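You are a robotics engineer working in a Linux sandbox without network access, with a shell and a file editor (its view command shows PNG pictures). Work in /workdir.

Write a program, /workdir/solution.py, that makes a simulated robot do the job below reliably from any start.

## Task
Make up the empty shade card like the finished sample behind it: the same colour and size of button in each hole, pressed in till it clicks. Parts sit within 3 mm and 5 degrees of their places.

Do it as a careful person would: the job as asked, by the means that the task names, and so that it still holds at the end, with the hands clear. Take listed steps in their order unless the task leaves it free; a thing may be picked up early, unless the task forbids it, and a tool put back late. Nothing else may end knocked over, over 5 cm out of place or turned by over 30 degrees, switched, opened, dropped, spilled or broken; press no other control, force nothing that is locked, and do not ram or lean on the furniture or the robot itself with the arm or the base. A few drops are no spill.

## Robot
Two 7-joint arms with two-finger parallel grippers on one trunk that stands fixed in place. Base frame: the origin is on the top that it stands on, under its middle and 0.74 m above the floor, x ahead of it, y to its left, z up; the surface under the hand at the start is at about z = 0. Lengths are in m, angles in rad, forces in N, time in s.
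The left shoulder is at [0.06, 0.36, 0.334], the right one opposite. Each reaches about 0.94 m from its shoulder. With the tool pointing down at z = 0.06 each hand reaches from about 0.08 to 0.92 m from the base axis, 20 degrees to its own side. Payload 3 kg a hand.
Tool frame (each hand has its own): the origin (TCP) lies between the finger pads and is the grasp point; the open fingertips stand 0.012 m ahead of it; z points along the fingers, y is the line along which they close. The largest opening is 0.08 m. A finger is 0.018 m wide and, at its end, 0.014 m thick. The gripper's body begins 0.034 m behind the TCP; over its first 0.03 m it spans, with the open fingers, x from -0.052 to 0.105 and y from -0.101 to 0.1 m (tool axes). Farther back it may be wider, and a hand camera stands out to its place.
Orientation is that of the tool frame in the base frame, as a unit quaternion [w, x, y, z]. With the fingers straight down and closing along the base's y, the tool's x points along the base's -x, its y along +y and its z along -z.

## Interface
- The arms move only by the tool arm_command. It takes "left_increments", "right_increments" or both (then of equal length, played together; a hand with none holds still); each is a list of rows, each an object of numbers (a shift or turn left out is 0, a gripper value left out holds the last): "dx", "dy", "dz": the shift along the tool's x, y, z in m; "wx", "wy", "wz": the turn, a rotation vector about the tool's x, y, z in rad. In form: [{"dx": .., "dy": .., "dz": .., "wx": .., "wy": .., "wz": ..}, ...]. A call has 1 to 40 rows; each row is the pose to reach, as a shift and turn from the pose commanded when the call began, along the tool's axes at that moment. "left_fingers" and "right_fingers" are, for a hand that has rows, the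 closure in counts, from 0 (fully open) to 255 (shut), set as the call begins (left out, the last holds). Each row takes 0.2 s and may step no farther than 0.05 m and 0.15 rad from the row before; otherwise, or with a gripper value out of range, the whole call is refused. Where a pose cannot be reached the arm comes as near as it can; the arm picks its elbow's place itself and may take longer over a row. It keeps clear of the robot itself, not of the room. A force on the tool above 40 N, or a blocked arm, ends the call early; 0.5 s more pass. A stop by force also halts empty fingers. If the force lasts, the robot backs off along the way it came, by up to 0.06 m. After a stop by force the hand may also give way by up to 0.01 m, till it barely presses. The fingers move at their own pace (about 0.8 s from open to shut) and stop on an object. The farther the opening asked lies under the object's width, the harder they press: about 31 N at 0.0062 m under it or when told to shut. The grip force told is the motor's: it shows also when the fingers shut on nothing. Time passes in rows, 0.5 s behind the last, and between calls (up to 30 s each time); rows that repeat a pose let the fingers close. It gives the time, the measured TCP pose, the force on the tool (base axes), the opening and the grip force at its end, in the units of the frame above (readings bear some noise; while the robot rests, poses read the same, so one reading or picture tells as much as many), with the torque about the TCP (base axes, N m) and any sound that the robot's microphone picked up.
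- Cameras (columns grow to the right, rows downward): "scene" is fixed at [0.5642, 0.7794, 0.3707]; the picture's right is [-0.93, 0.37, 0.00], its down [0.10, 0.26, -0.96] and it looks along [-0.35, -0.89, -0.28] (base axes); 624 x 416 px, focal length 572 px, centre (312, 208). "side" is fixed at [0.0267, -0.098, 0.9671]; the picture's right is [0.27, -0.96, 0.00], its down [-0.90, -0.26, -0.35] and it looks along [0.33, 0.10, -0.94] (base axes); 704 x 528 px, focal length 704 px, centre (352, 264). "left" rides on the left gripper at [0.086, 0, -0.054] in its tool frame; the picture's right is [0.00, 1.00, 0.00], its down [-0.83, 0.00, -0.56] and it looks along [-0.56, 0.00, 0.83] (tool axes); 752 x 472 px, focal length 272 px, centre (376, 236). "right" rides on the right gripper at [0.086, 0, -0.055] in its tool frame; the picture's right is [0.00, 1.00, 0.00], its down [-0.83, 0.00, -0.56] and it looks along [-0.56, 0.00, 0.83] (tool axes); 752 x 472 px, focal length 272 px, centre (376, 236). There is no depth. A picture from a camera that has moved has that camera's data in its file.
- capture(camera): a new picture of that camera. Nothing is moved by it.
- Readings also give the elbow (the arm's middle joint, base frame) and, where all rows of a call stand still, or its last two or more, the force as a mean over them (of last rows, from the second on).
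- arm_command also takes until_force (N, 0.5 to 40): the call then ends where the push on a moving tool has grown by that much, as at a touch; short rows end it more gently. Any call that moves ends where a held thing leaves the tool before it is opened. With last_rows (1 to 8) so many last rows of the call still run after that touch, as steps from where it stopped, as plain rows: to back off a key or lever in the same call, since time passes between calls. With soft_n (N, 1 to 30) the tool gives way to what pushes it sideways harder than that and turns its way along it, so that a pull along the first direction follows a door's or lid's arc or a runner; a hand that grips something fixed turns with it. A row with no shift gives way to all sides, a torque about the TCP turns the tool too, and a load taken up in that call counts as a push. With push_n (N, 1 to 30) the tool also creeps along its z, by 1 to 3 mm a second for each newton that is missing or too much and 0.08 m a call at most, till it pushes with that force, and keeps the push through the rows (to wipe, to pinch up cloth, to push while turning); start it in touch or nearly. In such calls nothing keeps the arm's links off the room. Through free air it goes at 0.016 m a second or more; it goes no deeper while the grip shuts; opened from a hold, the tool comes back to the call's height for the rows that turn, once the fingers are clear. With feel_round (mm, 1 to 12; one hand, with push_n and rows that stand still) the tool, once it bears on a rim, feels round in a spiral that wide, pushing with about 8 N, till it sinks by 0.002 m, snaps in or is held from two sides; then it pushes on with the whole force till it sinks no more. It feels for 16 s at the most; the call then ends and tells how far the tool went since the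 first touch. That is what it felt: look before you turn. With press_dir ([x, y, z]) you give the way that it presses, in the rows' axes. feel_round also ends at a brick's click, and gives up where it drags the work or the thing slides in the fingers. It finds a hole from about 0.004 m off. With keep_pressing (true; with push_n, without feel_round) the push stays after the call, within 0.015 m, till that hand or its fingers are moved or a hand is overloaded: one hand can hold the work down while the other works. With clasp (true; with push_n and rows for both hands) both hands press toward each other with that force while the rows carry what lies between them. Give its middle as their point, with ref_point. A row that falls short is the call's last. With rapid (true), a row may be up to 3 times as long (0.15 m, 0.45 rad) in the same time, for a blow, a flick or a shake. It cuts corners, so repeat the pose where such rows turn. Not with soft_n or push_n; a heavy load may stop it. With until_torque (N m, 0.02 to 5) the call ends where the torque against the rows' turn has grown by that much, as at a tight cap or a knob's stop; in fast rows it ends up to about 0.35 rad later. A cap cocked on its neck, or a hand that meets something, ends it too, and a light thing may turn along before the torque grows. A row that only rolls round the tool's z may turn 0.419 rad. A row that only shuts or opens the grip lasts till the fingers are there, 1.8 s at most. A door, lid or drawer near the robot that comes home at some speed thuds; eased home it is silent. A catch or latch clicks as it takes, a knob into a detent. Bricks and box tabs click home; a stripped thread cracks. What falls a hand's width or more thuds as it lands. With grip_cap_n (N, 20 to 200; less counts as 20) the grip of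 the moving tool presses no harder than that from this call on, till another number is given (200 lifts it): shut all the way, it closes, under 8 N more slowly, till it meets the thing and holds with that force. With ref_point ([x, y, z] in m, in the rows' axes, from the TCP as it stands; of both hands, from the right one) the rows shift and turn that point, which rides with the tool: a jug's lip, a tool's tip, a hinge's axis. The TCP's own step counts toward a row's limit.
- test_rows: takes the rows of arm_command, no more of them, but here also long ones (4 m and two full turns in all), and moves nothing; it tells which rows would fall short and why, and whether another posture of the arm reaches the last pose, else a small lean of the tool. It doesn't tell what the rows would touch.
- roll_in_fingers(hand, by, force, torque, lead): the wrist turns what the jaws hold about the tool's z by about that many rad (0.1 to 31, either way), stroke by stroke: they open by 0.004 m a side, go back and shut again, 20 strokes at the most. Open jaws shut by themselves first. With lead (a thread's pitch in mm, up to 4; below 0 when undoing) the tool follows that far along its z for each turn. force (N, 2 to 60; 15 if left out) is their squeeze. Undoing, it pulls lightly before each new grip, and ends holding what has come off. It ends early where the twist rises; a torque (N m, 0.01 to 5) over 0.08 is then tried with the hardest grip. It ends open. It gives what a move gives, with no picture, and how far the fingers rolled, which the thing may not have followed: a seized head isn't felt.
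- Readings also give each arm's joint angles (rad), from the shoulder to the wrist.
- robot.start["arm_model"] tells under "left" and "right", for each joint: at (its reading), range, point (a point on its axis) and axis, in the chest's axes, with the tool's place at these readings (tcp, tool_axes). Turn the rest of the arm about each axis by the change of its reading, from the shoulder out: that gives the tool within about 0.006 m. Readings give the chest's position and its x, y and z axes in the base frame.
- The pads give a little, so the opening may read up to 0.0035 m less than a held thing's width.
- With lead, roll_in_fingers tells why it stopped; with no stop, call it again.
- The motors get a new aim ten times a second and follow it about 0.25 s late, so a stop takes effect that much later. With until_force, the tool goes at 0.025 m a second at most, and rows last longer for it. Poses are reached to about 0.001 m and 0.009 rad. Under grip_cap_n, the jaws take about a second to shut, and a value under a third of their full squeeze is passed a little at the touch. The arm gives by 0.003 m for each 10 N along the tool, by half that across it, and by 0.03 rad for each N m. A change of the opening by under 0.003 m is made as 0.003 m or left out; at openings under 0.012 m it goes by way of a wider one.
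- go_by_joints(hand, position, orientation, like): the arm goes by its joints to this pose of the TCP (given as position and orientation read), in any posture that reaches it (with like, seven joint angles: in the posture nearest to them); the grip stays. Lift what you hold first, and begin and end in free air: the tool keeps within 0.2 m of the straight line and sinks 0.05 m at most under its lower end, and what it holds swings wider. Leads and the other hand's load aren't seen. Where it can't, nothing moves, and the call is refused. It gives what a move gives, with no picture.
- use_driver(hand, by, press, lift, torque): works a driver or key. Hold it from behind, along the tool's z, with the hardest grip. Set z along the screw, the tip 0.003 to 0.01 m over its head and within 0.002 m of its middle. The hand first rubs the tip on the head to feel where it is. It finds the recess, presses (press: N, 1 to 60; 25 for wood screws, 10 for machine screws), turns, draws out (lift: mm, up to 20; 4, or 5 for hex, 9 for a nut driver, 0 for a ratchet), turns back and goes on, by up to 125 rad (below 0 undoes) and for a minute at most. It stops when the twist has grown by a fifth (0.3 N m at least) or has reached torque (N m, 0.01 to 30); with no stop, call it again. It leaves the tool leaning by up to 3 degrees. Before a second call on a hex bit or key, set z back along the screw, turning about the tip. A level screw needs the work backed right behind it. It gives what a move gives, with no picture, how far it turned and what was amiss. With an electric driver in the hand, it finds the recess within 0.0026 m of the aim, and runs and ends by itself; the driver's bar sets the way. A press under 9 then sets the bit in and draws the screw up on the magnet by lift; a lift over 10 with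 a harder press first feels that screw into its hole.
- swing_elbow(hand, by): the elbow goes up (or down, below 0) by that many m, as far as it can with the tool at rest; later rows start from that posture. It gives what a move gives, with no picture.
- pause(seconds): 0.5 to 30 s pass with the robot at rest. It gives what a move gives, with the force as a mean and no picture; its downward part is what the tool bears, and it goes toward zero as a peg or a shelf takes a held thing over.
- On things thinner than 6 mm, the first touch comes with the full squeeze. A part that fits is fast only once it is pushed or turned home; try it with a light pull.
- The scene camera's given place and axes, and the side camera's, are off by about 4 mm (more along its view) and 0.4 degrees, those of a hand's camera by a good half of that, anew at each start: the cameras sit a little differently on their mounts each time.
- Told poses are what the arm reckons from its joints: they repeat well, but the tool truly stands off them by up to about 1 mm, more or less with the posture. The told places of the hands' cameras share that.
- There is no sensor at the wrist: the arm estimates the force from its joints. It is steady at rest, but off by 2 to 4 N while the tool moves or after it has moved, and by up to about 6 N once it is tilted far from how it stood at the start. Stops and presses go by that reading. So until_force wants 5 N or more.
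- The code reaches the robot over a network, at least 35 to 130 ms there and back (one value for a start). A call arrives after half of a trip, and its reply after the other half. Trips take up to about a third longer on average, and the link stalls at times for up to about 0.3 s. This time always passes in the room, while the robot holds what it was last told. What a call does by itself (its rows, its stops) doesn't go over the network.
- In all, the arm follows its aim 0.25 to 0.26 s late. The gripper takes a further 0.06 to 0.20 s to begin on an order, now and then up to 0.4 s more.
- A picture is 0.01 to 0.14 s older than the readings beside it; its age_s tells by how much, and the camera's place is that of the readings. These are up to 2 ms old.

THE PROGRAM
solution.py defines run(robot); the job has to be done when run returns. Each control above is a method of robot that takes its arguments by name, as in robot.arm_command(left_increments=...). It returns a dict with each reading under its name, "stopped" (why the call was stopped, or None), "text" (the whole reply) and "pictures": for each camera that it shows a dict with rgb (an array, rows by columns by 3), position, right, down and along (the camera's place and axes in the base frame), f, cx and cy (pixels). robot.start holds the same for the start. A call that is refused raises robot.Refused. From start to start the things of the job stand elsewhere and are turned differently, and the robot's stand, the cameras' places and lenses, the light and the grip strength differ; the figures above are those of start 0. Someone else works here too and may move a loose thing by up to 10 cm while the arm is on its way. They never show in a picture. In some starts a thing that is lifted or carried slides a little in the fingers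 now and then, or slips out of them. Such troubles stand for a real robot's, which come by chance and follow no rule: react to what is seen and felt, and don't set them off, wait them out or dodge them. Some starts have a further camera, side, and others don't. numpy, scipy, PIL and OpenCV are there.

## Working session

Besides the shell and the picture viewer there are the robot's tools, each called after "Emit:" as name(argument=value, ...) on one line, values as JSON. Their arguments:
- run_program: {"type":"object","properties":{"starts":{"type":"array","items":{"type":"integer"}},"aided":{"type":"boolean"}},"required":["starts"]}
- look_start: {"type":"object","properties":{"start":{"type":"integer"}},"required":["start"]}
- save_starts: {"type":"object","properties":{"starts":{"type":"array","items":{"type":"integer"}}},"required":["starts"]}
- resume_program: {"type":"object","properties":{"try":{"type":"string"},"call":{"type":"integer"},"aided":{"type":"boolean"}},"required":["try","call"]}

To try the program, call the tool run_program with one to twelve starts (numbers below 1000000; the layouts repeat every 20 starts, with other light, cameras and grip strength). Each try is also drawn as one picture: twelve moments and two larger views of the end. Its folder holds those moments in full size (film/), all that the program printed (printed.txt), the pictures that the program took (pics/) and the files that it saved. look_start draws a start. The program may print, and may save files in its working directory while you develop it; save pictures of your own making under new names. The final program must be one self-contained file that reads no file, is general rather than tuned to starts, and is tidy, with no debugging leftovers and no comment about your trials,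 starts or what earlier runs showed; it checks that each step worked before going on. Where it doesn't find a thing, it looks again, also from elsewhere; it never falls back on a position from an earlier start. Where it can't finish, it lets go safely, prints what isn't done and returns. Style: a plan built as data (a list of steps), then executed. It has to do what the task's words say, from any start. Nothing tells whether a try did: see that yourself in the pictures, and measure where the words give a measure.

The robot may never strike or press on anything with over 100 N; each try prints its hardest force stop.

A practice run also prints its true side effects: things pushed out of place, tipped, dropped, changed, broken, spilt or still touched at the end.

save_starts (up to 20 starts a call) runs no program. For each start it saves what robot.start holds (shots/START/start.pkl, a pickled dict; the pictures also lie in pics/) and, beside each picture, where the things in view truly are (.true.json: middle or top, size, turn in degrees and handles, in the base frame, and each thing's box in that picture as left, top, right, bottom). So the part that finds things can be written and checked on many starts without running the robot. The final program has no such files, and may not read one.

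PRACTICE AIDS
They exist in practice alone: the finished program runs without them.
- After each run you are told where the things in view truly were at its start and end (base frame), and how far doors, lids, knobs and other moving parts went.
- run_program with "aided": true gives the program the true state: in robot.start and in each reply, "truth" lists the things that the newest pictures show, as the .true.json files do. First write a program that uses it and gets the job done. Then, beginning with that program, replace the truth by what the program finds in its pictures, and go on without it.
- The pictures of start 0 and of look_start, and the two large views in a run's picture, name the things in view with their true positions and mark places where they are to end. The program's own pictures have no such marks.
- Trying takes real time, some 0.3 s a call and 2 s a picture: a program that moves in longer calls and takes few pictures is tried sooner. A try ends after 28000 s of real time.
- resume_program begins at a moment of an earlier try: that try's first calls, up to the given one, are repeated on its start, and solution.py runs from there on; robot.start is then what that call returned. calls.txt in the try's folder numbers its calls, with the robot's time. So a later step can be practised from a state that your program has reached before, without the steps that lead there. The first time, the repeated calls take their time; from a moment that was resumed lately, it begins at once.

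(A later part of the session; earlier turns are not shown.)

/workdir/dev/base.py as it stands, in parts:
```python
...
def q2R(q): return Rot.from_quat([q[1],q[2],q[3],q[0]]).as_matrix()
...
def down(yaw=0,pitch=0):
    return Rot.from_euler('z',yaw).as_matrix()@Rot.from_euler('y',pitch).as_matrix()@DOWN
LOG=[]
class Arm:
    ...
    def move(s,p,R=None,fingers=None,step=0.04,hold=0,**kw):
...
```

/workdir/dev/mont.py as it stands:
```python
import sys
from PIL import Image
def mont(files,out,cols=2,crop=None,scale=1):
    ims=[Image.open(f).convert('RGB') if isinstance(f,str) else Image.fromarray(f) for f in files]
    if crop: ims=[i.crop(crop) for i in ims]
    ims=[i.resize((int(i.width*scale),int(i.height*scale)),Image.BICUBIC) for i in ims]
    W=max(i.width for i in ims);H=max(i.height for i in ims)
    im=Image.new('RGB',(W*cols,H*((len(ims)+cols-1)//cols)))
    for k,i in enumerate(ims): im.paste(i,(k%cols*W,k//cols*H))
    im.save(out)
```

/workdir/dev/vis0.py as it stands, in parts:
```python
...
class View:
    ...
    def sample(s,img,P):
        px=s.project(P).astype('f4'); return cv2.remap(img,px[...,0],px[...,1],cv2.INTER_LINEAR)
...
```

```bash
cd /workdir; mkdir -p src; cat > src/a_head.py <<'E'
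"""Make up the empty shade card like the finished sample.

The hand cameras are calibrated on the card's eyelets and the sample is read.
For each hole the matching button is then taken from its block, lined up with
the eyelet in one picture, and pressed in until the snap is heard.

A thing on the table has a place (x, y, yaw). A hand has a pose (x, y, z, yaw,
lean): at yaw = lean = 0 it points down with its camera on the robot's side,
and a positive lean tips it about its closing axis so that the camera rises.
"""
from dataclasses import dataclass
from functools import cached_property
from itertools import permutations, product

import cv2
import numpy as np
from scipy.optimize import least_squares
from scipy.spatial.transform import Rotation

# The buttons. A button's origin is the middle of its head's underside.
SIZES = {"small": 0.018, "medium": 0.023, "large": 0.028}
HEAD, DOME, SHANK, SHANK_RADIUS = 0.008, 0.010, 0.007, 0.0028
# Hue and its spread in degrees, and the least saturation.
COLOURS = {"pink": (333, 19, 0.30), "teal": (168, 26, 0.33),
           "purple": (262, 24, 0.20), "orange": (27, 12, 0.66)}

# The cards, with the header along +y. Cells count row by row from the header.
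CARD_HALF, CARD_TOP = np.array([0.110, 0.095]), 0.014
PITCH = np.array([0.048, 0.047])
CELLS = np.array([(-0.066, 0.028) + PITCH * (column, -row)
                  for row in range(3) for column in range(4)])
HEADER = np.array(list(product(np.linspace(-0.095, 0.095, 14), (0.0635, 0.0835))))
EYELET_RADIUS = 0.0063
SAMPLE_LEAN, SAMPLE_MIDDLE, SAMPLE_TOP = np.radians(60), 0.101, 0.184
SAMPLE_FRONT, SAMPLE_BACK = -0.065, 0.088

# The wooden blocks that the buttons stand in.
BLOCK_HALF, BLOCK_TOP = np.array([0.105, 0.050]), 0.012
SOCKETS = np.array(list(product((-0.084, -0.028, 0.028, 0.084), (-0.029, 0.029))))

# The robot.
FULL_OPENING, FINGERTIP, FINGER_THICKNESS = 0.08, 0.012, 0.014
SHOULDERS = {"left": np.array([0.06, 0.36]), "right": np.array([0.06, -0.36])}
UP = np.array([0.0, 0.0, 1.0])


class Trouble(Exception):
    """A step did not work; the message tells what was seen or felt."""


# ---------------------------------------------------------------- geometry

def wrap(angle):
    return (angle + np.pi) % (2 * np.pi) - np.pi


def length(vectors):
    return np.linalg.norm(vectors, axis=-1)


def bearing(vector):
    return np.arctan2(vector[1], vector[0])


def heading(angle):
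    return np.stack([np.cos(angle), np.sin(angle)], axis=-1)


def circle(count):
    return heading(np.arange(count) * 2 * np.pi / count)


def turn(axes, *angles):
    return Rotation.from_euler(axes, angles if len(angles) > 1 else angles[0]).as_matrix()


def lifted(xy, z):
    xy = np.asarray(xy, float)
    return np.concatenate([xy, np.broadcast_to(z, xy.shape[:-1])[..., None]], axis=-1)


def to_base(place, xy):
    c, s = heading(place[2])
    return np.asarray(xy) @ np.array([[c, s], [-s, c]]) + place[:2]


def to_local(place, xy):
    c, s = heading(place[2])
    return (np.asarray(xy)[..., :2] - place[:2]) @ np.array([[c, -s], [s, c]])


def outside(place, half, xy):
    """How far points lie outside a rectangle (negative inside)."""
    return (np.abs(to_local(place, xy)) - half).max(axis=-1)


def lattice(*ranges):
    return np.stack(np.meshgrid(*ranges, indexing="ij"), axis=-1)


def box_points(low, high, step):
    sides = [np.linspace(a, b, int(np.ceil(abs(b - a) / step)) + 1) for a, b in zip(low, high)]
    return lattice(*sides).reshape(-1, len(sides))


def fit_place(local, seen):
    """The place that best carries local points onto seen ones."""
    a, b = local - local.mean(0), seen - seen.mean(0)
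    yaw = np.arctan2((a[:, 0] * b[:, 1] - a[:, 1] * b[:, 0]).sum(), (a * b).sum())
    return np.r_[seen.mean(0) - to_base(np.r_[0, 0, yaw], local.mean(0)), yaw]


def tool_axes(pose):
    return turn("ZY", pose[3], pose[4] + np.pi)


def finger_boxes(opening):
    """Pads, necks and roots of both fingers, as corner pairs in tool axes."""
    inner = opening / 2
    parts = [(0.009, 0.0, FINGER_THICKNESS, FINGERTIP, -0.008),
             (0.010, 0.008, 0.027, -0.008, -0.026),
             (0.011, 0.011, 0.028, -0.026, -0.045)]
    return [((-half, side * (inner + near), front), (half, side * (inner + far), back))
            for half, near, far, front, back in parts for side in (1, -1)]


def hand_points(opening):
    """Points that fill the fingers, the gripper's body and its camera."""
    body = [((-0.032, -0.103, -0.034), (0.032, 0.103, -0.11)),
            ((-0.052, -0.025, -0.034), (0.105, 0.025, -0.08)),
            ((-0.055, -0.055, -0.11), (0.055, 0.055, -0.22))]
    return np.vstack([box_points(*box, 0.005) for box in finger_boxes(opening)]
                     + [box_points(*box, 0.016) for box in body])


def button_points(diameter, shank=False):
    """Points whose convex hull is a button, in its own axes."""
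    radius = diameter / 2
    rings = [(radius, 0.0), (radius, HEAD), (0.5 * radius, DOME - 0.001), (0.0, DOME)]
    if shank:
        rings += [(SHANK_RADIUS, 0.001 - SHANK), (SHANK_RADIUS - 0.001, -SHANK)]
    return np.vstack([lifted(circle(48) * r, z) for r, z in rings])


def nearest_size(diameter):
    return min(SIZES, key=lambda name: abs(SIZES[name] - diameter))


E
cat > src/b_vision.py <<'E'
# ------------------------------------------------------------------ seeing

OUTWARD = circle(40)
TABLE_STEP = 0.001
TABLE = lattice(np.arange(0.0, 0.70, TABLE_STEP), np.arange(-0.52, 0.52, TABLE_STEP))


@dataclass(eq=False)
class Blob:
    """A patch of button colour; extent is its reach along each OUTWARD direction."""
    colour: str
    centre: np.ndarray
    extent: np.ndarray
    area: float


@dataclass(eq=False)
class Button:
    colour: str
    size: str
    origin: np.ndarray

    @property
    def kind(self):
        return self.size, self.colour


class View:
    """A hand camera's picture; mount corrects the camera's told place and axes."""

    def __init__(self, picture, mount, in_the_way=()):
        self.picture = picture
        self.focal = picture["f"]
        self.middle = np.array([picture["cx"], picture["cy"]]) - 0.5
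        self.set_mount(mount)
        self.hidden = np.ones(picture["rgb"].shape[:2], np.uint8)
        self.hidden[2:-2, 2:-2] = 0
        for points in in_the_way:
            hull = cv2.convexHull(np.round(self.project(points)).astype(np.int32))
            cv2.fillConvexPoly(self.hidden, hull, 1)
            cv2.polylines(self.hidden, [hull], True, 1, 7)

    def set_mount(self, mount):
        told = np.stack([self.picture[key] for key in ("right", "down", "along")], axis=1)
        self.position = self.picture["position"] + told @ mount[:3]
        self.axes = told @ Rotation.from_rotvec(mount[3:6]).as_matrix()
        return self

    def project(self, points):
        local = (points - self.position) @ self.axes
        return self.middle + self.focal * local[..., :2] / np.maximum(local[..., 2:], 0.005)

    def ray(self, pixels):
        return lifted((pixels - self.middle) / self.focal, 1.0) @ self.axes.T

    def at_height(self, pixels, z):
        ray = self.ray(pixels)
        return self.position + ray * (z - self.position[2]) / np.minimum(ray[..., 2:], -1e-3)

    def read(self, image, pixels):
        """An image's values at fractional pixels, zero beyond its border."""
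        grid = np.atleast_2d(pixels).astype(np.float32)
        grid = grid.reshape(-1, grid.shape[-2], 2)
        values = cv2.remap(image, grid, None, cv2.INTER_LINEAR)
        return values.reshape(pixels.shape[:-1] + image.shape[2:])

    def covers(self, mask, points):
        return self.read(mask.astype(np.float32), self.project(points)) > 0.5

    def shows(self, points):
        return self.covers(self.hidden == 0, points)

    def shows_disc(self, centre, radius):
        return self.shows(centre + lifted(np.vstack([circle(12) * radius, (0, 0)]), 0.0)).all()

    @cached_property
    def rgb(self):
        """The picture from 0 to 1, white-balanced on its brighter part."""
        rgb = np.asarray(self.picture["rgb"], np.float32) / 255
        pixels = rgb[::4, ::4].reshape(-1, 3) + 1e-3
        level = pixels.min(axis=1)
        low, high = np.percentile(level, (60, 90))
        pale = pixels[(level >= low) & (level <= high)]
        white = np.median(pale / pale.mean(axis=1, keepdims=True), axis=0)
        return rgb / np.clip(white, 0.85, 1.15)

    @cached_property
    def hsv(self):
        return cv2.split(cv2.cvtColor(cv2.GaussianBlur(self.rgb, (0, 0), 0.6), cv2.COLOR_RGB2HSV))

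    def tinted(self, hue, spread, saturation):
        h, s, v = self.hsv
        return (np.abs((h - hue + 180) % 360 - 180) < spread) & (s > saturation) & (s * v > 0.04)

    @cached_property
    def masks(self):
        return {name: self.tinted(*shade) for name, shade in COLOURS.items()}

    @cached_property
    def wood(self):
        return self.tinted(32, 20, 0.22) & ~self.masks["orange"]

    @cached_property
    def navy(self):
        return self.tinted(220, 30, 0.15)

    @cached_property
    def blobs(self):
        found = []
        for colour, mask in self.masks.items():
            mask = cv2.morphologyEx(mask.astype(np.uint8), cv2.MORPH_OPEN, disc(1))
            mask = cv2.morphologyEx(mask, cv2.MORPH_CLOSE, disc(2))
            for outline in cv2.findContours(mask, cv2.RETR_EXTERNAL, cv2.CHAIN_APPROX_NONE)[0]:
                hull = cv2.convexHull(outline)
                m = cv2.moments(hull)
                if m["m00"] > 30 and cv2.contourArea(outline) > 0.45 * m["m00"]:
                    extent = (hull[:, 0] @ OUTWARD.T).max(axis=0) + 0.4
                    found.append(Blob(colour, np.array([m["m10"], m["m01"]]) / m["m00"],
                                      extent, m["m00"]))
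        return found

    def extent(self, points):
        return (self.project(points) @ OUTWARD.T).max(axis=0)


def disc(radius):
    return cv2.getStructuringElement(cv2.MORPH_ELLIPSE, (2 * radius + 1,) * 2)


def peak_offset(before, peak, after):
    return np.clip(0.5 * (before - after) / np.minimum(before - 2 * peak + after, -1e-9), -1, 1)


def find_eyelet(view, xy, search=0.005):
    """The middle of the brass eyelet near a point of the card, or None."""
    if not view.shows_disc(lifted(xy, CARD_TOP), 0.009):
        return None
    step, half = 0.00025, 33
    slack = round(search / step)
    offsets = lattice(*[np.arange(-half - slack, half + slack + 1) * step] * 2)
    patch = view.read(view.rgb, view.project(lifted(xy + offsets, CARD_TOP)))
    blue = np.log(patch[..., 2] + 0.03)
    blue -= blue.mean()
    radius = length(offsets)[slack:-slack, slack:-slack]
    band = ((radius > EYELET_RADIUS - 0.001) & (radius < 0.008)).astype(np.float32)
    edge = np.tanh((radius - EYELET_RADIUS) / 0.0006).astype(np.float32)
    edge = (edge - (edge * band).sum() / band.sum()) * band

    def slide(image, kernel):
        return cv2.matchTemplate(image, kernel, cv2.TM_CCORR)

    spread = np.maximum(slide(blue ** 2, band) - slide(blue, band) ** 2 / band.sum(), 0)
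    score = slide(blue, edge) / np.sqrt((spread + band.sum() * 0.04 ** 2) * (edge ** 2).sum())
    i, j = np.unravel_index(score.argmax(), score.shape)
    if score[i, j] < 0.7 or min(i, j) == 0 or max(i, j) == 2 * slack:
        return None
    shift = (i + peak_offset(*score[i - 1:i + 2, j]), j + peak_offset(*score[i, j - 1:j + 2]))
    return xy + (np.array(shift) - slack) * step


def find_eyelets(view, card, search=0.005):
    found = {cell: find_eyelet(view, xy, search) for cell, xy in enumerate(to_base(card, CELLS))}
    return {cell: xy for cell, xy in found.items() if xy is not None}


def fit_on_plane(view, blob, origin, axes):
    """Origin, diameter and misfit (m) of a button that stands on a known plane."""
    def misfit(x):
        points = origin + (button_points(x[2]) + (x[0], x[1], 0)) @ axes.T
        return view.extent(points) - blob.extent

    fit = least_squares(misfit, [0.0, 0.0, SIZES["medium"]], x_scale=0.001, max_nfev=8)
    pixel = length(origin - view.position) / view.focal
    return origin + axes[:, :2] @ fit.x[:2], fit.x[2], fit.fun.std() * pixel


def standing_buttons(view, z, near=None, within=np.inf):
    """The fully shown buttons, taken to stand upright on a surface at height z."""
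    found = []
    for blob in view.blobs:
        guess = lifted(view.at_height(blob.centre, z + HEAD / 2)[:2], z)
        if length(guess - view.position) > 0.55:
            continue
        if near is not None and length(guess[:2] - near[:2]) > within:
            continue
        origin, diameter, misfit = fit_on_plane(view, blob, guess, np.eye(3))
        if (0.011 < diameter < 0.033 and misfit < 0.0015
                and view.shows_disc(origin + UP * HEAD / 2, diameter / 2 + 0.001)):
            found.append(Button(blob.colour, nearest_size(diameter), origin))
    return found


def dark_spots(view):
    """Small dark spots on a pale, even ground at the card's height."""
    pixels = view.project(lifted(TABLE, CARD_TOP))
    grey = np.log(view.read(view.rgb, pixels).mean(axis=2) + 0.03)
    ring = disc(14).astype(np.float32) - np.pad(disc(9), 5)
    ring /= ring.sum()
    around = cv2.filter2D(grey, -1, ring)
    uneven = np.sqrt(np.maximum(cv2.filter2D(grey ** 2, -1, ring) - around ** 2, 0))
    score = around - cv2.GaussianBlur(grey, (0, 0), 2.0) - 1.5 * uneven
    pale = cv2.filter2D(view.read(view.hsv[1], pixels), -1, ring) < 0.25
    return TABLE[(score == cv2.dilate(score, disc(10))) & (score > 0.25) & pale]


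def header_share(view, card):
    """How much of the shown part of the header is navy, or None if little is shown."""
    points = lifted(to_base(card, HEADER), CARD_TOP)
    shown = view.shows(points)
    return view.covers(view.navy, points)[shown].mean() if shown.sum() >= 8 else None


def find_card(view):
    """The card's place, from its grid of holes or buttons and its header, or None."""
    marks = np.array([*dark_spots(view),
                      *(button.origin[:2] for button in standing_buttons(view, CARD_TOP))])
    best, best_score = None, 0.0
    for a, b in permutations(marks, 2):
        if abs(length(b - a) - PITCH[0]) > 0.004:
            continue
        for anchor in CELLS:
            place = fit_place(np.array([anchor, anchor + (PITCH[0], 0)]), np.array([a, b]))
            gaps = length(to_base(place, CELLS)[:, None] - marks)
            hit = gaps.min(axis=1) < 0.007
            if hit.sum() < max(9, best_score - 2):
                continue
            place = fit_place(CELLS[hit], marks[gaps.argmin(axis=1)[hit]])
            share = header_share(view, place) or 0.0
            if share > 0.5 and hit.sum() + 2 * share > best_score:
                best, best_score = place, hit.sum() + 2 * share
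    return best


def fit_mount(views, card):
    """A camera's mount correction, the card's place and the misfit in pixels."""
    sightings = []
    for view in views:
        eyelets = find_eyelets(view, card, search=0.011)
        if len(eyelets) >= 4:
            pixels = view.project(lifted(list(eyelets.values()), CARD_TOP))
            sightings.append((view, CELLS[list(eyelets)], pixels))
    if len(sightings) < len(views):
        raise Trouble("the card's eyelets are not where they were expected")

    def misfit(x):
        gaps = [view.set_mount(x).project(lifted(to_base(x[6:], cells), CARD_TOP)) - pixels
                for view, cells, pixels in sightings]
        return np.r_[np.vstack(gaps).ravel(), x[:3] * 100, x[3:6] * 60]

    fit = least_squares(misfit, np.r_[np.zeros(6), card], loss="soft_l1", x_scale=0.001)
    return fit.x[:6], fit.x[6:], np.abs(fit.fun).mean()


def find_blocks(view):
    """Places of the wooden blocks that the view shows whole."""
    points = lifted(TABLE, BLOCK_TOP / 2)
    wood = view.covers(view.wood | np.any(list(view.masks.values()), axis=0), points)
    wood = cv2.morphologyEx(wood.astype(np.uint8), cv2.MORPH_CLOSE, disc(2))
    corners = box_points((*-BLOCK_HALF, 0.0), (*BLOCK_HALF, BLOCK_TOP), 1.0)
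    found = []
    for outline in cv2.findContours(wood, cv2.RETR_EXTERNAL, cv2.CHAIN_APPROX_NONE)[0]:
        if not 0.8 < cv2.contourArea(outline) * TABLE_STEP ** 2 / (4 * BLOCK_HALF.prod()) < 1.5:
            continue
        solid = cv2.drawContours(np.zeros_like(wood), [outline], 0, 1, cv2.FILLED)
        solid = cv2.morphologyEx(solid, cv2.MORPH_OPEN, disc(22)) > 0
        patch = TABLE[solid]
        centre, sides, angle = cv2.minAreaRect((patch * 1000).astype(np.float32))
        place = np.r_[np.array(centre) / 1000, np.radians(angle + 90 * (sides[0] < sides[1]))]
        box = lifted(to_base(place, corners[:, :2]), corners[:, 2])
        expected = np.ptp(to_local(place, view.at_height(view.project(box), BLOCK_TOP / 2)), axis=0)
        if (np.abs(np.sort(sides)[::-1] / 1000 - expected).max() < 0.012
                and view.covers(view.wood, lifted(patch[::20], BLOCK_TOP)).mean() > 0.5):
            found.append(place)
    return found


def sample_face(place):
    """Middle and axes of the sample card's face."""
    return lifted(place[:2], SAMPLE_MIDDLE), turn("ZX", place[2], SAMPLE_LEAN)


def on_sample(place, xy, height=0.0):
    middle, axes = sample_face(place)
    return middle + lifted(xy, height) @ axes.T


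def find_sample(view):
    """The sample's place, from its leaning grid of buttons and red header, or None."""
    centres = np.array([blob.centre for blob in view.blobs]).reshape(-1, 2)
    heads = on_sample(np.zeros(3), CELLS, HEAD / 2)
    red = view.tinted(0, 15, 0.4)

    def gaps(place):
        to_blobs = view.project(on_sample(place, CELLS, HEAD / 2))[:, None] - centres
        return to_blobs[np.arange(len(CELLS)), length(to_blobs).argmin(axis=1)]

    best, best_score = None, 0.0
    for cell in (0, 1, 2, 4, 5, 6, 8, 9, 10):
        for a, b in permutations(view.at_height(centres, heads[cell, 2])[:, :2], 2):
            if abs(length(b - a) - PITCH[0]) > 0.005 or abs(wrap(bearing(b - a) + np.pi / 2)) > 1.2:
                continue
            place = fit_place(heads[cell:cell + 2, :2], np.array([a, b]))
            hit = length(gaps(place)) < 7
            if hit.sum() >= 8 and hit.sum() > best_score:
                place = least_squares(lambda x: gaps(x)[hit].ravel(), place, x_scale=0.01).x
                if view.covers(red, on_sample(place, HEADER)).mean() > 0.3:
                    best, best_score = place, hit.sum()
    return best


def read_sample_cells(view, place):
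    """(size, colour) for each of the sample's cells that shows clearly."""
    kinds = {}
    for cell, xy in enumerate(CELLS):
        head = view.project(on_sample(place, xy, HEAD / 2))
        blob = min(view.blobs, key=lambda blob: length(blob.centre - head))
        seat = on_sample(place, xy)
        origin, diameter, misfit = fit_on_plane(view, blob, seat, sample_face(place)[1])
        size = nearest_size(diameter)
        rim = on_sample(place, xy + circle(12) * (diameter / 2 + 0.002), HEAD / 2)
        if (length(origin - seat) < 0.004 and misfit < 0.001
                and abs(diameter - SIZES[size]) < 0.002 and view.shows(rim).all()):
            kinds[cell] = (size, blob.colour)
    return kinds


E
cat src/a_head.py src/b_vision.py dev/base.py > solution.py; cat >> solution.py <<'E'
def run(robot):
    L=Arm(robot,'left'); R=Arm(robot,'right')
    def look(A,tag):
        r=A.r.capture(camera=A.n); LOG.append((tag,A.n,r,A.rep)); return r
    L.move([0.42,0.38,0.56],down(0))
    for A,sg in((R,-1),(L,1)):
        A.move([0.38,sg*0.14,0.26],down(0,0.5)); r=look(A,'over')
        A.move([0.38,sg*0.2,0.22],down(0,0.3)); r=look(A,'over2')
        A.move([0.44,-0.04,0.225],down(0,-0.35)); r=look(A,'sample')
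        A.move([0.35,-0.04,0.22],down(0,0.45)); r=look(A,'card')
        A.move([0.42,sg*0.38,0.56],down(0))
    pickle.dump(LOG,open('log.pkl','wb'))
E
```

```text
(no output)
```

Emit:
run_program(starts=[22,23,28,34], aided=true)

```text
start 22: the program ran to its end; ended at 24 s after 19 calls; force stops 0; side effects: none; picture: runs/007_start22/film.png
truly, at the start (base frame, m): empty shade card middle [0.269, -0.046, 0.007], turned -165.0 degrees; large teal button middle [0.271, 0.262, 0.014], turned 65.0 degrees; medium orange button middle [0.322, 0.238, 0.014], turned 65.0 degrees; large purple button middle [0.373, 0.214, 0.014], turned 65.0 degrees; small purple button middle [0.423, 0.19, 0.014], turned 65.0 degrees; medium pink button middle [0.247, 0.209, 0.014], turned 65.0 degrees; large pink button middle [0.348, 0.161, 0.014], turned 65.0 degrees; medium purple button middle [0.398, 0.138, 0.014], turned 65.0 degrees; medium teal button middle [0.246, -0.239, 0.014], turned 86.0 degrees; small pink button middle [0.413, -0.251, 0.014], turned 86.0 degrees; small teal button middle [0.242, -0.297, 0.014], turned 86.0 degrees; large orange button middle [0.297, -0.301, 0.014], turned 86.0 degrees; small orange button middle [0.353, -0.305, 0.014], turned 86.0 degrees; orange button pot middle [0.455, -0.39, 0.021], turned -90.0 degrees; teal button pot middle [0.37, -0.39, 0.021], turned -90.0 degrees; small black button middle [0.357, -0.247, 0.014], turned 86.0 degrees
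truly, at the end (base frame, m): empty shade card middle [0.269, -0.046, 0.007], turned -165.0 degrees; large teal button middle [0.271, 0.262, 0.014], turned 65.0 degrees; medium orange button middle [0.322, 0.238, 0.014], turned 65.0 degrees; large purple button middle [0.373, 0.214, 0.014], turned 65.0 degrees; small purple button middle [0.423, 0.19, 0.014], turned 65.0 degrees; medium pink button middle [0.247, 0.209, 0.014], turned 65.0 degrees; large pink button middle [0.348, 0.161, 0.014], turned 65.0 degrees; medium purple button middle [0.398, 0.138, 0.014], turned 65.0 degrees; medium teal button middle [0.246, -0.239, 0.014], turned 86.0 degrees; small pink button middle [0.413, -0.251, 0.014], turned 86.0 degrees; small teal button middle [0.242, -0.297, 0.014], turned 86.0 degrees; large orange button middle [0.297, -0.301, 0.014], turned 86.0 degrees; small orange button middle [0.353, -0.305, 0.014], turned 86.0 degrees
move left [0.42 0.38 0.56] err mm [ 0.1  0.1 -0.1] rot [ 0.002 -0.002 -0.004] F [-0.1, 0.0, -0.9] w 0.0799 0.1 t 2.2 None [] 1.63 []
move right [ 0.38 -0.14  0.26] err mm [-0.5  0.2  0.8] rot [-0.0078 -0.0028  0.002 ] F [-1.8, -1.4, -0.6] w 0.0799 0.1 t 3.9 None [] 0.88 []
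move right [ 0.38 -0.2   0.22] err mm [-0.1 -0.2  0.1] rot [ 0.002   0.0033 -0.0003] F [0.2, 1.9, -0.3] w 0.0799 0.0 t 5.0 None [] 1.0 []
move right [ 0.44  -0.04   0.225] err mm [-0.5  0.3  0.4] rot [-0.002   0.0003 -0.0003] F [-2.2, -1.8, 2.4] w 0.0799 0.0 t 6.8 None [] 1.13 []
move right [ 0.35 -0.04  0.22] err mm [-0.2 -0.3  0.3] rot [ 0.0035 -0.0022 -0.0028] F [0.5, 1.6, -1.3] w 0.0799 0.1 t 8.7 None [] 1.34 []
move right [ 0.42 -0.38  0.56] err mm [-0.3 -0.4  0.6] rot [0.002 0.004 0.004] F [-0.2, 2.3, -1.5] w 0.0799 0.0 t 12.1 None [] 2.91 []
move left [0.38 0.14 0.26] err mm [ 0.  -0.5 -0.3] rot [-0.0005  0.003  -0.0019] F [0.3, -2.1, -1.1] w 0.0799 0.0 t 14.9 None [] 2.67 []
move left [0.38 0.2  0.22] err mm [-0.2 -0.5 -0.1] rot [-0.0023  0.003  -0.0017] F [-0.5, 0.6, -0.3] w 0.0799 0.0 t 16.0 None [] 0.95 []
move left [ 0.44  -0.04   0.225] err mm [-0.1 -0.7  0.3] rot [ 0.    -0.004  0.   ] F [-1.5, -1.7, 0.6] w 0.0799 0.1 t 18.4 None [] 1.43 []
move left [ 0.35 -0.04  0.22] err mm [-0.4 -0.4  0.9] rot [-0.0052 -0.0003 -0.005 ] F [0.2, -1.1, -1.3] w 0.0799 0.0 t 20.4 None [] 1.56 []
move left [0.42 0.38 0.56] err mm [ 0.4  0.2 -0.5] rot [-0.004  0.002 -0.004] F [0.4, -0.2, 1.0] w 0.0799 0.1 t 23.9 None [] 2.67 []

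start 23: the program ran to its end; ended at 25 s after 19 calls; force stops 0; side effects: none; picture: runs/007_start23/film.png
truly, at the start (base frame, m): empty shade card middle [0.315, -0.052, 0.007], turned 98.0 degrees; large teal button middle [0.214, 0.2, 0.014], turned 82.0 degrees; medium orange button middle [0.269, 0.192, 0.014], turned 82.0 degrees; large purple button middle [0.325, 0.184, 0.014], turned 82.0 degrees; small purple button middle [0.38, 0.176, 0.014], turned 82.0 degrees; medium pink button middle [0.206, 0.142, 0.014], turned 82.0 degrees; large pink button middle [0.317, 0.127, 0.014], turned 82.0 degrees; medium purple button middle [0.372, 0.119, 0.014], turned 82.0 degrees; medium teal button middle [0.346, -0.236, 0.014], turned 85.0 degrees; small pink button middle [0.513, -0.251, 0.014], turned 85.0 degrees; small teal button middle [0.341, -0.294, 0.014], turned 85.0 degrees; large orange button middle [0.396, -0.299, 0.014], turned 85.0 degrees; small orange button middle [0.452, -0.304, 0.014], turned 85.0 degrees; finished sample card middle [0.571, -0.051, 0.091], turned -90.0 degrees; small black button middle [0.458, -0.246, 0.014], turned 85.0 degrees; button block middle [0.427, -0.273, 0.006], turned -95.0 degrees
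truly, at the end (base frame, m): empty shade card middle [0.315, -0.052, 0.007], turned 98.0 degrees; large teal button middle [0.214, 0.2, 0.014], turned 82.0 degrees; medium orange button middle [0.269, 0.192, 0.014], turned 82.0 degrees; large purple button middle [0.325, 0.184, 0.014], turned 82.0 degrees; small purple button middle [0.38, 0.176, 0.014], turned 82.0 degrees; medium pink button middle [0.206, 0.142, 0.014], turned 82.0 degrees; large pink button middle [0.317, 0.127, 0.014], turned 82.0 degrees; medium purple button middle [0.372, 0.119, 0.014], turned 82.0 degrees; medium teal button middle [0.346, -0.236, 0.014], turned 85.0 degrees; small pink button middle [0.513, -0.251, 0.014], turned 85.0 degrees; small teal button middle [0.341, -0.294, 0.014], turned 85.0 degrees; large orange button middle [0.396, -0.299, 0.014], turned 85.0 degrees; small orange button middle [0.452, -0.304, 0.014], turned 85.0 degrees
move left [0.42 0.38 0.56] err mm [0.  0.5 0. ] rot [-0.002 -0.002  0.   ] F [0.5, -1.2, 0.5] w 0.0799 0.0 t 3.0 None [] 1.68 []
move right [ 0.38 -0.14  0.26] err mm [-0.6  0.1 -0.2] rot [-0.0024 -0.0047 -0.0014] F [0.4, 0.4, 1.4] w 0.0799 0.1 t 4.9 None [] 1.09 []
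move right [ 0.38 -0.2   0.22] err mm [-0.2  0.  -0.6] rot [ 0.0059  0.001  -0.0009] F [1.1, -1.8, 1.4] w 0.0799 0.0 t 5.9 None [] 0.58 []
move right [ 0.44  -0.04   0.225] err mm [-0.5  0.6  0.3] rot [-0.002  -0.004  -0.0003] F [1.5, -0.5, 0.7] w 0.0799 0.0 t 7.7 None [] 1.06 []
move right [ 0.35 -0.04  0.22] err mm [-0.7  0.2  0.5] rot [-0.0004 -0.0003 -0.0019] F [0.6, -1.3, -0.4] w 0.0799 0.0 t 9.5 None [] 1.59 []
move right [ 0.42 -0.38  0.56] err mm [-0.6 -0.7  0. ] rot [ 0.004 -0.004 -0.004] F [2.0, -1.8, 1.1] w 0.0799 0.0 t 12.9 None [] 2.04 []
move left [0.38 0.14 0.26] err mm [-0.5 -0.3  0. ] rot [ 0.     -0.0028  0.    ] F [-1.9, -0.5, 0.5] w 0.0799 0.0 t 15.6 None [] 2.27 []
move left [0.38 0.2  0.22] err mm [ 0.3 -0.1 -0.2] rot [-0.0059  0.0073  0.0009] F [-1.8, -0.4, -0.1] w 0.0799 0.1 t 16.6 None [] 0.88 []
move left [ 0.44  -0.04   0.225] err mm [-0.5 -0.2 -0.3] rot [-0.0003  0.0023  0.002 ] F [-0.3, 1.2, 0.1] w 0.0799 0.0 t 18.8 None [] 1.42 []
move left [ 0.35 -0.04  0.22] err mm [-0.3 -0.1 -0.1] rot [-0.0004 -0.0003 -0.0019] F [-0.9, -0.4, 1.0] w 0.0799 0.0 t 20.7 None [] 1.68 []
move left [0.42 0.38 0.56] err mm [ 0.3 -1.1 -0.1] rot [ 0.002  0.006 -0.004] F [0.0, 0.1, 1.6] w 0.0799 0.0 t 24.9 None [] 2.88 []

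start 28: the program ran to its end; ended at 23 s after 19 calls; force stops 0; side effects: none; picture: runs/007_start28/film.png
truly, at the start (base frame, m): empty shade card middle [0.311, 0.003, 0.007], turned -98.0 degrees; large teal button middle [0.182, 0.267, 0.014], turned 95.0 degrees; medium orange button middle [0.237, 0.272, 0.014], turned 95.0 degrees; large purple button middle [0.293, 0.278, 0.014], turned 95.0 degrees; small purple button middle [0.349, 0.283, 0.014], turned 95.0 degrees; medium pink button middle [0.187, 0.21, 0.014], turned 95.0 degrees; large pink button middle [0.299, 0.22, 0.014], turned 95.0 degrees; medium purple button middle [0.354, 0.225, 0.014], turned 95.0 degrees; medium teal button middle [0.211, -0.21, 0.014], turned 101.0 degrees; small pink button middle [0.376, -0.179, 0.014], turned 101.0 degrees; small teal button middle [0.222, -0.267, 0.014], turned 101.0 degrees; large orange button middle [0.277, -0.257, 0.014], turned 101.0 degrees; small orange button middle [0.332, -0.246, 0.014], turned 101.0 degrees; orange button pot middle [0.455, -0.34, 0.021], turned -90.0 degrees; finished sample card middle [0.551, 0.001, 0.091], turned -74.0 degrees; teal button pot middle [0.37, -0.34, 0.021], turned -90.0 degrees
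truly, at the end (base frame, m): empty shade card middle [0.311, 0.003, 0.007], turned -98.0 degrees; large teal button middle [0.182, 0.267, 0.014], turned 95.0 degrees; medium orange button middle [0.237, 0.272, 0.014], turned 95.0 degrees; large purple button middle [0.293, 0.278, 0.014], turned 95.0 degrees; small purple button middle [0.349, 0.283, 0.014], turned 95.0 degrees; medium pink button middle [0.187, 0.21, 0.014], turned 95.0 degrees; large pink button middle [0.299, 0.22, 0.014], turned 95.0 degrees; medium purple button middle [0.354, 0.225, 0.014], turned 95.0 degrees; medium teal button middle [0.211, -0.21, 0.014], turned 101.0 degrees; small pink button middle [0.376, -0.179, 0.014], turned 101.0 degrees; small teal button middle [0.222, -0.267, 0.014], turned 101.0 degrees; large orange button middle [0.277, -0.257, 0.014], turned 101.0 degrees; small orange button middle [0.332, -0.246, 0.014], turned 101.0 degrees
move left [0.42 0.38 0.56] err mm [-0.5 -1.  -0.6] rot [-0.002 -0.002  0.   ] F [-1.9, 0.6, -1.2] w 0.08 0.1 t 2.4 None [] 1.54 []
move right [ 0.38 -0.14  0.26] err mm [-0.1  0.1  0.2] rot [-0.0019 -0.0028  0.0005] F [-0.5, -1.5, 0.8] w 0.08 0.2 t 3.9 None [] 1.01 []
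move right [ 0.38 -0.2   0.22] err mm [-0.5 -0.1  0. ] rot [ 0.004   0.0073 -0.0006] F [-1.5, 0.1, 1.2] w 0.08 0.1 t 4.9 None [] 0.66 []
move right [ 0.44  -0.04   0.225] err mm [-0.1  0.2 -0.2] rot [-0.0072  0.0042 -0.0053] F [2.9, -1.1, -0.1] w 0.08 0.0 t 6.6 None [] 0.93 []
move right [ 0.35 -0.04  0.22] err mm [0.1 0.  0.4] rot [ 0.0024 -0.0042  0.0015] F [0.8, -0.9, 2.7] w 0.08 0.0 t 8.5 None [] 1.26 []
move right [ 0.42 -0.38  0.56] err mm [-0.1 -0.3  0. ] rot [0.002 0.004 0.   ] F [0.9, -0.5, -0.9] w 0.08 0.0 t 11.8 None [] 2.17 []
move left [0.38 0.14 0.26] err mm [ 0.3 -0.8 -0.6] rot [0.0005 0.003  0.0019] F [0.1, -0.6, -1.6] w 0.08 0.2 t 14.4 None [] 2.03 []
move left [0.38 0.2  0.22] err mm [ 0.1 -0.7  0.2] rot [-0.0037 -0.0009  0.0026] F [-0.9, -0.7, -1.1] w 0.08 0.1 t 15.4 None [] 0.88 []
move left [ 0.44  -0.04   0.225] err mm [-0.6 -0.6 -0.4] rot [0.002  0.0003 0.0003] F [-1.6, 0.5, -0.9] w 0.08 0.0 t 17.5 None [] 1.62 []
move left [ 0.35 -0.04  0.22] err mm [-0.4 -0.9  0.4] rot [-0.0004 -0.0042 -0.002 ] F [-0.5, -0.9, -1.3] w 0.08 0.1 t 19.3 None [] 1.75 []
move left [0.42 0.38 0.56] err mm [0.2 0.4 0.4] rot [-0.002  0.002  0.002] F [-1.0, 0.4, -1.3] w 0.08 0.0 t 23.0 None [] 2.57 []

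start 34: the program ran to its end; ended at 24 s after 19 calls; force stops 0; side effects: none; picture: runs/007_start34/film.png
truly, at the start (base frame, m): empty shade card middle [0.266, -0.036, 0.007], turned -83.0 degrees; large teal button middle [0.119, 0.187, 0.014], turned 106.0 degrees; medium orange button middle [0.173, 0.203, 0.014], turned 106.0 degrees; large purple button middle [0.227, 0.218, 0.014], turned 106.0 degrees; small purple button middle [0.28, 0.234, 0.014], turned 106.0 degrees; medium pink button middle [0.136, 0.131, 0.014], turned 106.0 degrees; large pink button middle [0.243, 0.163, 0.014], turned 106.0 degrees; medium purple button middle [0.297, 0.179, 0.014], turned 106.0 degrees; medium teal button middle [0.282, -0.242, 0.014], turned 82.0 degrees; small pink button middle [0.448, -0.265, 0.014], turned 82.0 degrees; small teal button middle [0.274, -0.299, 0.014], turned 82.0 degrees; large orange button middle [0.329, -0.307, 0.014], turned 82.0 degrees; small orange button middle [0.385, -0.315, 0.014], turned 82.0 degrees; finished sample card middle [0.529, -0.046, 0.091], turned -100.0 degrees; small black button middle [0.393, -0.257, 0.014], turned 82.0 degrees; orange button pot middle [0.405, -0.39, 0.021], turned -90.0 degrees
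truly, at the end (base frame, m): empty shade card middle [0.266, -0.036, 0.007], turned -83.0 degrees; large teal button middle [0.119, 0.187, 0.014], turned 106.0 degrees; medium orange button middle [0.173, 0.203, 0.014], turned 106.0 degrees; large purple button middle [0.227, 0.218, 0.014], turned 106.0 degrees; small purple button middle [0.28, 0.234, 0.014], turned 106.0 degrees; medium pink button middle [0.136, 0.131, 0.014], turned 106.0 degrees; large pink button middle [0.243, 0.163, 0.014], turned 106.0 degrees; medium purple button middle [0.297, 0.179, 0.014], turned 106.0 degrees; medium teal button middle [0.282, -0.242, 0.014], turned 82.0 degrees; small pink button middle [0.448, -0.265, 0.014], turned 82.0 degrees; small teal button middle [0.274, -0.299, 0.014], turned 82.0 degrees; large orange button middle [0.329, -0.307, 0.014], turned 82.0 degrees; small orange button middle [0.385, -0.315, 0.014], turned 82.0 degrees
move left [0.42 0.38 0.56] err mm [-0.3 -0.3 -0.8] rot [-0.002 -0.002  0.   ] F [0.7, -1.2, 0.0] w 0.0799 0.1 t 2.9 None [] 2.35 []
move right [ 0.38 -0.14  0.26] err mm [-0.5  0.3  0.4] rot [-0.0019  0.0011  0.0005] F [-0.3, -1.9, 1.9] w 0.0799 0.1 t 4.8 None [] 1.27 []
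move right [ 0.38 -0.2   0.22] err mm [0.1 0.3 0.5] rot [ 0.002   0.0033 -0.0003] F [-0.6, -1.4, -0.8] w 0.0799 0.1 t 5.8 None [] 0.61 []
move right [ 0.44  -0.04   0.225] err mm [-0.1  0.  -0.1] rot [-0.0016 -0.0017 -0.0023] F [0.9, -0.5, -1.2] w 0.0799 0.1 t 7.5 None [] 1.19 []
move right [ 0.35 -0.04  0.22] err mm [-0.2  0.2  0.4] rot [ 0.0063 -0.0022  0.0006] F [-0.3, -1.6, -0.7] w 0.0799 0.1 t 9.4 None [] 1.46 []
move right [ 0.42 -0.38  0.56] err mm [-0.5 -0.5  0.2] rot [0.    0.004 0.   ] F [-0.5, -1.2, -2.1] w 0.0799 0.1 t 12.6 None [] 1.88 []
move left [0.38 0.14 0.26] err mm [ 0.  -0.3 -0.4] rot [-0.0024 -0.0008 -0.0014] F [1.2, 0.9, -0.9] w 0.0799 0.1 t 15.3 None [] 2.68 []
move left [0.38 0.2  0.22] err mm [-0.6 -1.   0.2] rot [ 0.002   0.001  -0.0003] F [0.7, 0.4, -1.3] w 0.0799 0.0 t 16.6 None [] 1.04 []
move left [ 0.44  -0.04   0.225] err mm [-0.1 -1.   0.1] rot [-0.0003  0.0023  0.002 ] F [-0.1, 0.1, -1.4] w 0.0799 0.0 t 18.7 None [] 1.75 []
move left [ 0.35 -0.04  0.22] err mm [ 0.1 -0.8  0.1] rot [-0.0024 -0.0022 -0.0015] F [1.1, -0.7, -0.3] w 0.0799 0.1 t 20.5 None [] 1.53 []
move left [0.42 0.38 0.56] err mm [-0.4  0.4 -0.3] rot [-0.002  0.004  0.004] F [0.0, -0.7, -0.5] w 0.0799 0.1 t 24.0 None [] 3.28 []
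```

```bash
cd /workdir; cat > dev/t1.py <<'E'
import pickle,glob,time,sys
sys.path.insert(0,'dev')
exec(open('src/a_head.py').read()+open('src/b_vision.py').read())
from base import q2R
from mont import mont
ims=[]
for f in sorted(glob.glob('runs/007*/log.pkl')):
    print(f)
    for tag,n,r,rep in pickle.load(open(f,'rb')):
        p=np.array(rep[n+'_position']);R=q2R(rep[n+'_orientation'])
        v=View(r['pictures'][n],np.zeros(6),[p+box_points(*b,1)@R.T for b in finger_boxes(rep[n+'_width'])])
        t=time.time()
        if tag=='sample':
            s=find_sample(v); k=read_sample_cells(v,s) if s is not None else {}
            print(' ',n,tag,np.round(s,3) if s is not None else s,' '.join(k[c][0][0]+k[c][1][:2] if c in k else '-' for c in range(12)),round(time.time()-t,2))
        elif tag!='over2':
            c=find_card(v); t1=time.time(); bl=find_blocks(v); bs=[b for b in standing_buttons(v,BLOCK_TOP) if any(outside(q,BLOCK_HALF,b.origin)<0 for q in bl)]
            T={x['name']:np.array(x['centre']) for x in r['truth']}
            e=[round(1e3*length(T[f'{b.size} {b.colour} button'][:2]-b.origin[:2])) for b in bs]
            print(' ',n,tag,np.round(c,3) if c is not None else c,np.round(bl,3).tolist(),e,round(t1-t,2),round(time.time()-t1,2))
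        if (tag,n) in(('over','right'),('sample','left')):
            im=v.picture['rgb'].copy(); im[cv2.morphologyEx(v.hidden,cv2.MORPH_GRADIENT,disc(1))>0]=(255,255,0); ims.append(im)
mont(ims,'dev/a.png',scale=0.8)
E
python3 dev/t1.py
```

```text
runs/007_start22/log.pkl
  right over [ 0.266 -0.048 -2.876] [[0.325, -0.275, 3.074], [0.33, 0.202, 2.702]] [2, 4, 4, 502, 3, 4, 3, 59, 82, 2, 543, 2] 0.36 0.17
  right sample [ 0.556 -0.013 -1.397] spi ste spu - mpi mte mpu sor lpi lte lpu mor 0.07
  right card [ 0.267 -0.047 -2.877] [[0.326, -0.276, 3.078], [0.331, 0.202, 2.702]] [2, 4, 4, 502, 3, 3, 3, 58, 83, 1, 3, 2] 0.26 0.18
  left over [ 0.268 -0.047 -2.882] [[0.334, 0.198, 2.692], [0.325, -0.273, 3.072]] [4, 113, 1, 2, 60, 2, 2, 3, 542] 0.24 0.13
  left sample [ 0.56  -0.016 -1.403] spi ste spu - mpi mte mpu sor lpi lte lpu mor 0.08
  left card [ 0.269 -0.05  -2.884] [[0.334, 0.196, 2.697], [0.326, -0.274, 3.075]] [3, 4, 5, 496, 2, 2, 5, 62, 76, 3, 6, 2] 0.29 0.18
runs/007_start23/log.pkl
  right over [ 0.313 -0.052  1.711] [[0.428, -0.272, 3.058], [0.292, 0.163, 3.0]] [1, 2, 3, 1, 2, 459, 3, 55, 83, 3, 2] 0.26 0.19
  right sample [ 0.561 -0.05  -1.568] spi ste spu - mpi mte mpu sor lpi lte lpu mor 0.07
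  right card [ 0.313 -0.052  1.71 ] [[0.292, 0.161, 3.001]] [1, 2, 457, 1, 1, 81, 0] 0.24 0.14
  left over [ 0.314 -0.045  1.717] [[0.428, -0.261, 3.056], [0.293, 0.162, 3.003]] [14, 2, 3, 71, 14, 455, 2, 2, 56, 2] 0.22 0.13
  left sample None - - - - - - - - - - - - 0.08
  left card None [[0.293, 0.16, 3.006]] [1, 2, 453, 1, 58, 80, 2] 0.26 0.15
runs/007_start28/log.pkl
  right over [ 0.311  0.006 -1.701] [[0.298, -0.221, 0.185], [0.265, 0.253, 0.087]] [4, 6, 7, 2, 3, 52, 6, 87, 2, 3, 532] 0.27 0.16
  right sample [ 0.538  0.002 -1.286] spi ste spu - mpi mte mpu sor lpi lte lpu - 0.07
  right card [ 0.311  0.006 -1.7  ] [[0.298, -0.221, 0.196], [0.265, 0.253, 0.088]] [4, 6, 6, 2, 3, 485, 5, 6, 86, 4, 3, 6] 0.25 0.15
  left over [ 0.317  0.004 -1.705] [[0.303, -0.222, 0.183], [0.271, 0.245, 0.097]] [5, 115, 6, 7, 61, 475, 3, 3, 4, 5, 6, 6] 0.23 0.14
  left sample [ 0.544 -0.002 -1.284] spi ste spu - mpi mte mpu sor lpi lte lpu mor 0.07
  left card [ 3.160e-01  1.000e-03 -1.707e+00] [[0.302, -0.222, 0.191], [0.271, 0.242, 0.095]] [3, 115, 7, 5, 59, 472, 63, 6, 75, 3, 4] 0.25 0.15
runs/007_start34/log.pkl
  right over [ 0.269 -0.04  -1.444] [[0.364, -0.289, 3.008], [0.209, 0.181, 0.283]] [3, 2, 5, 6, 457, 60, 3, 79, 5, 5] 0.27 0.17
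  right sample [ 0.52  -0.048 -1.746] spi ste spu - mpi mte mpu - lpi lte lpu mor 0.07
  right card [ 0.269 -0.04  -1.444] [[0.364, -0.29, 3.009], [0.209, 0.181, 0.284]] [6, 3, 2, 6, 7, 61, 3, 79, 6, 6] 0.25 0.15
  left over [ 0.267 -0.033 -1.442] [[0.361, -0.281, 3.005], [0.206, 0.184, 0.285]] [3, 1, 1, 60, 459, 57, 1, 1, 1] 0.23 0.13
  left sample [ 0.516 -0.044 -1.745] spi ste spu - mpi mte mpu - lpi lte lpu mor 0.07
  left card [ 0.268 -0.035 -1.441] [[0.362, -0.282, 3.009], [0.207, 0.182, 0.285]] [3, 1, 1, 2, 2, 2, 1, 80, 3, 2] 0.24 0.15
```

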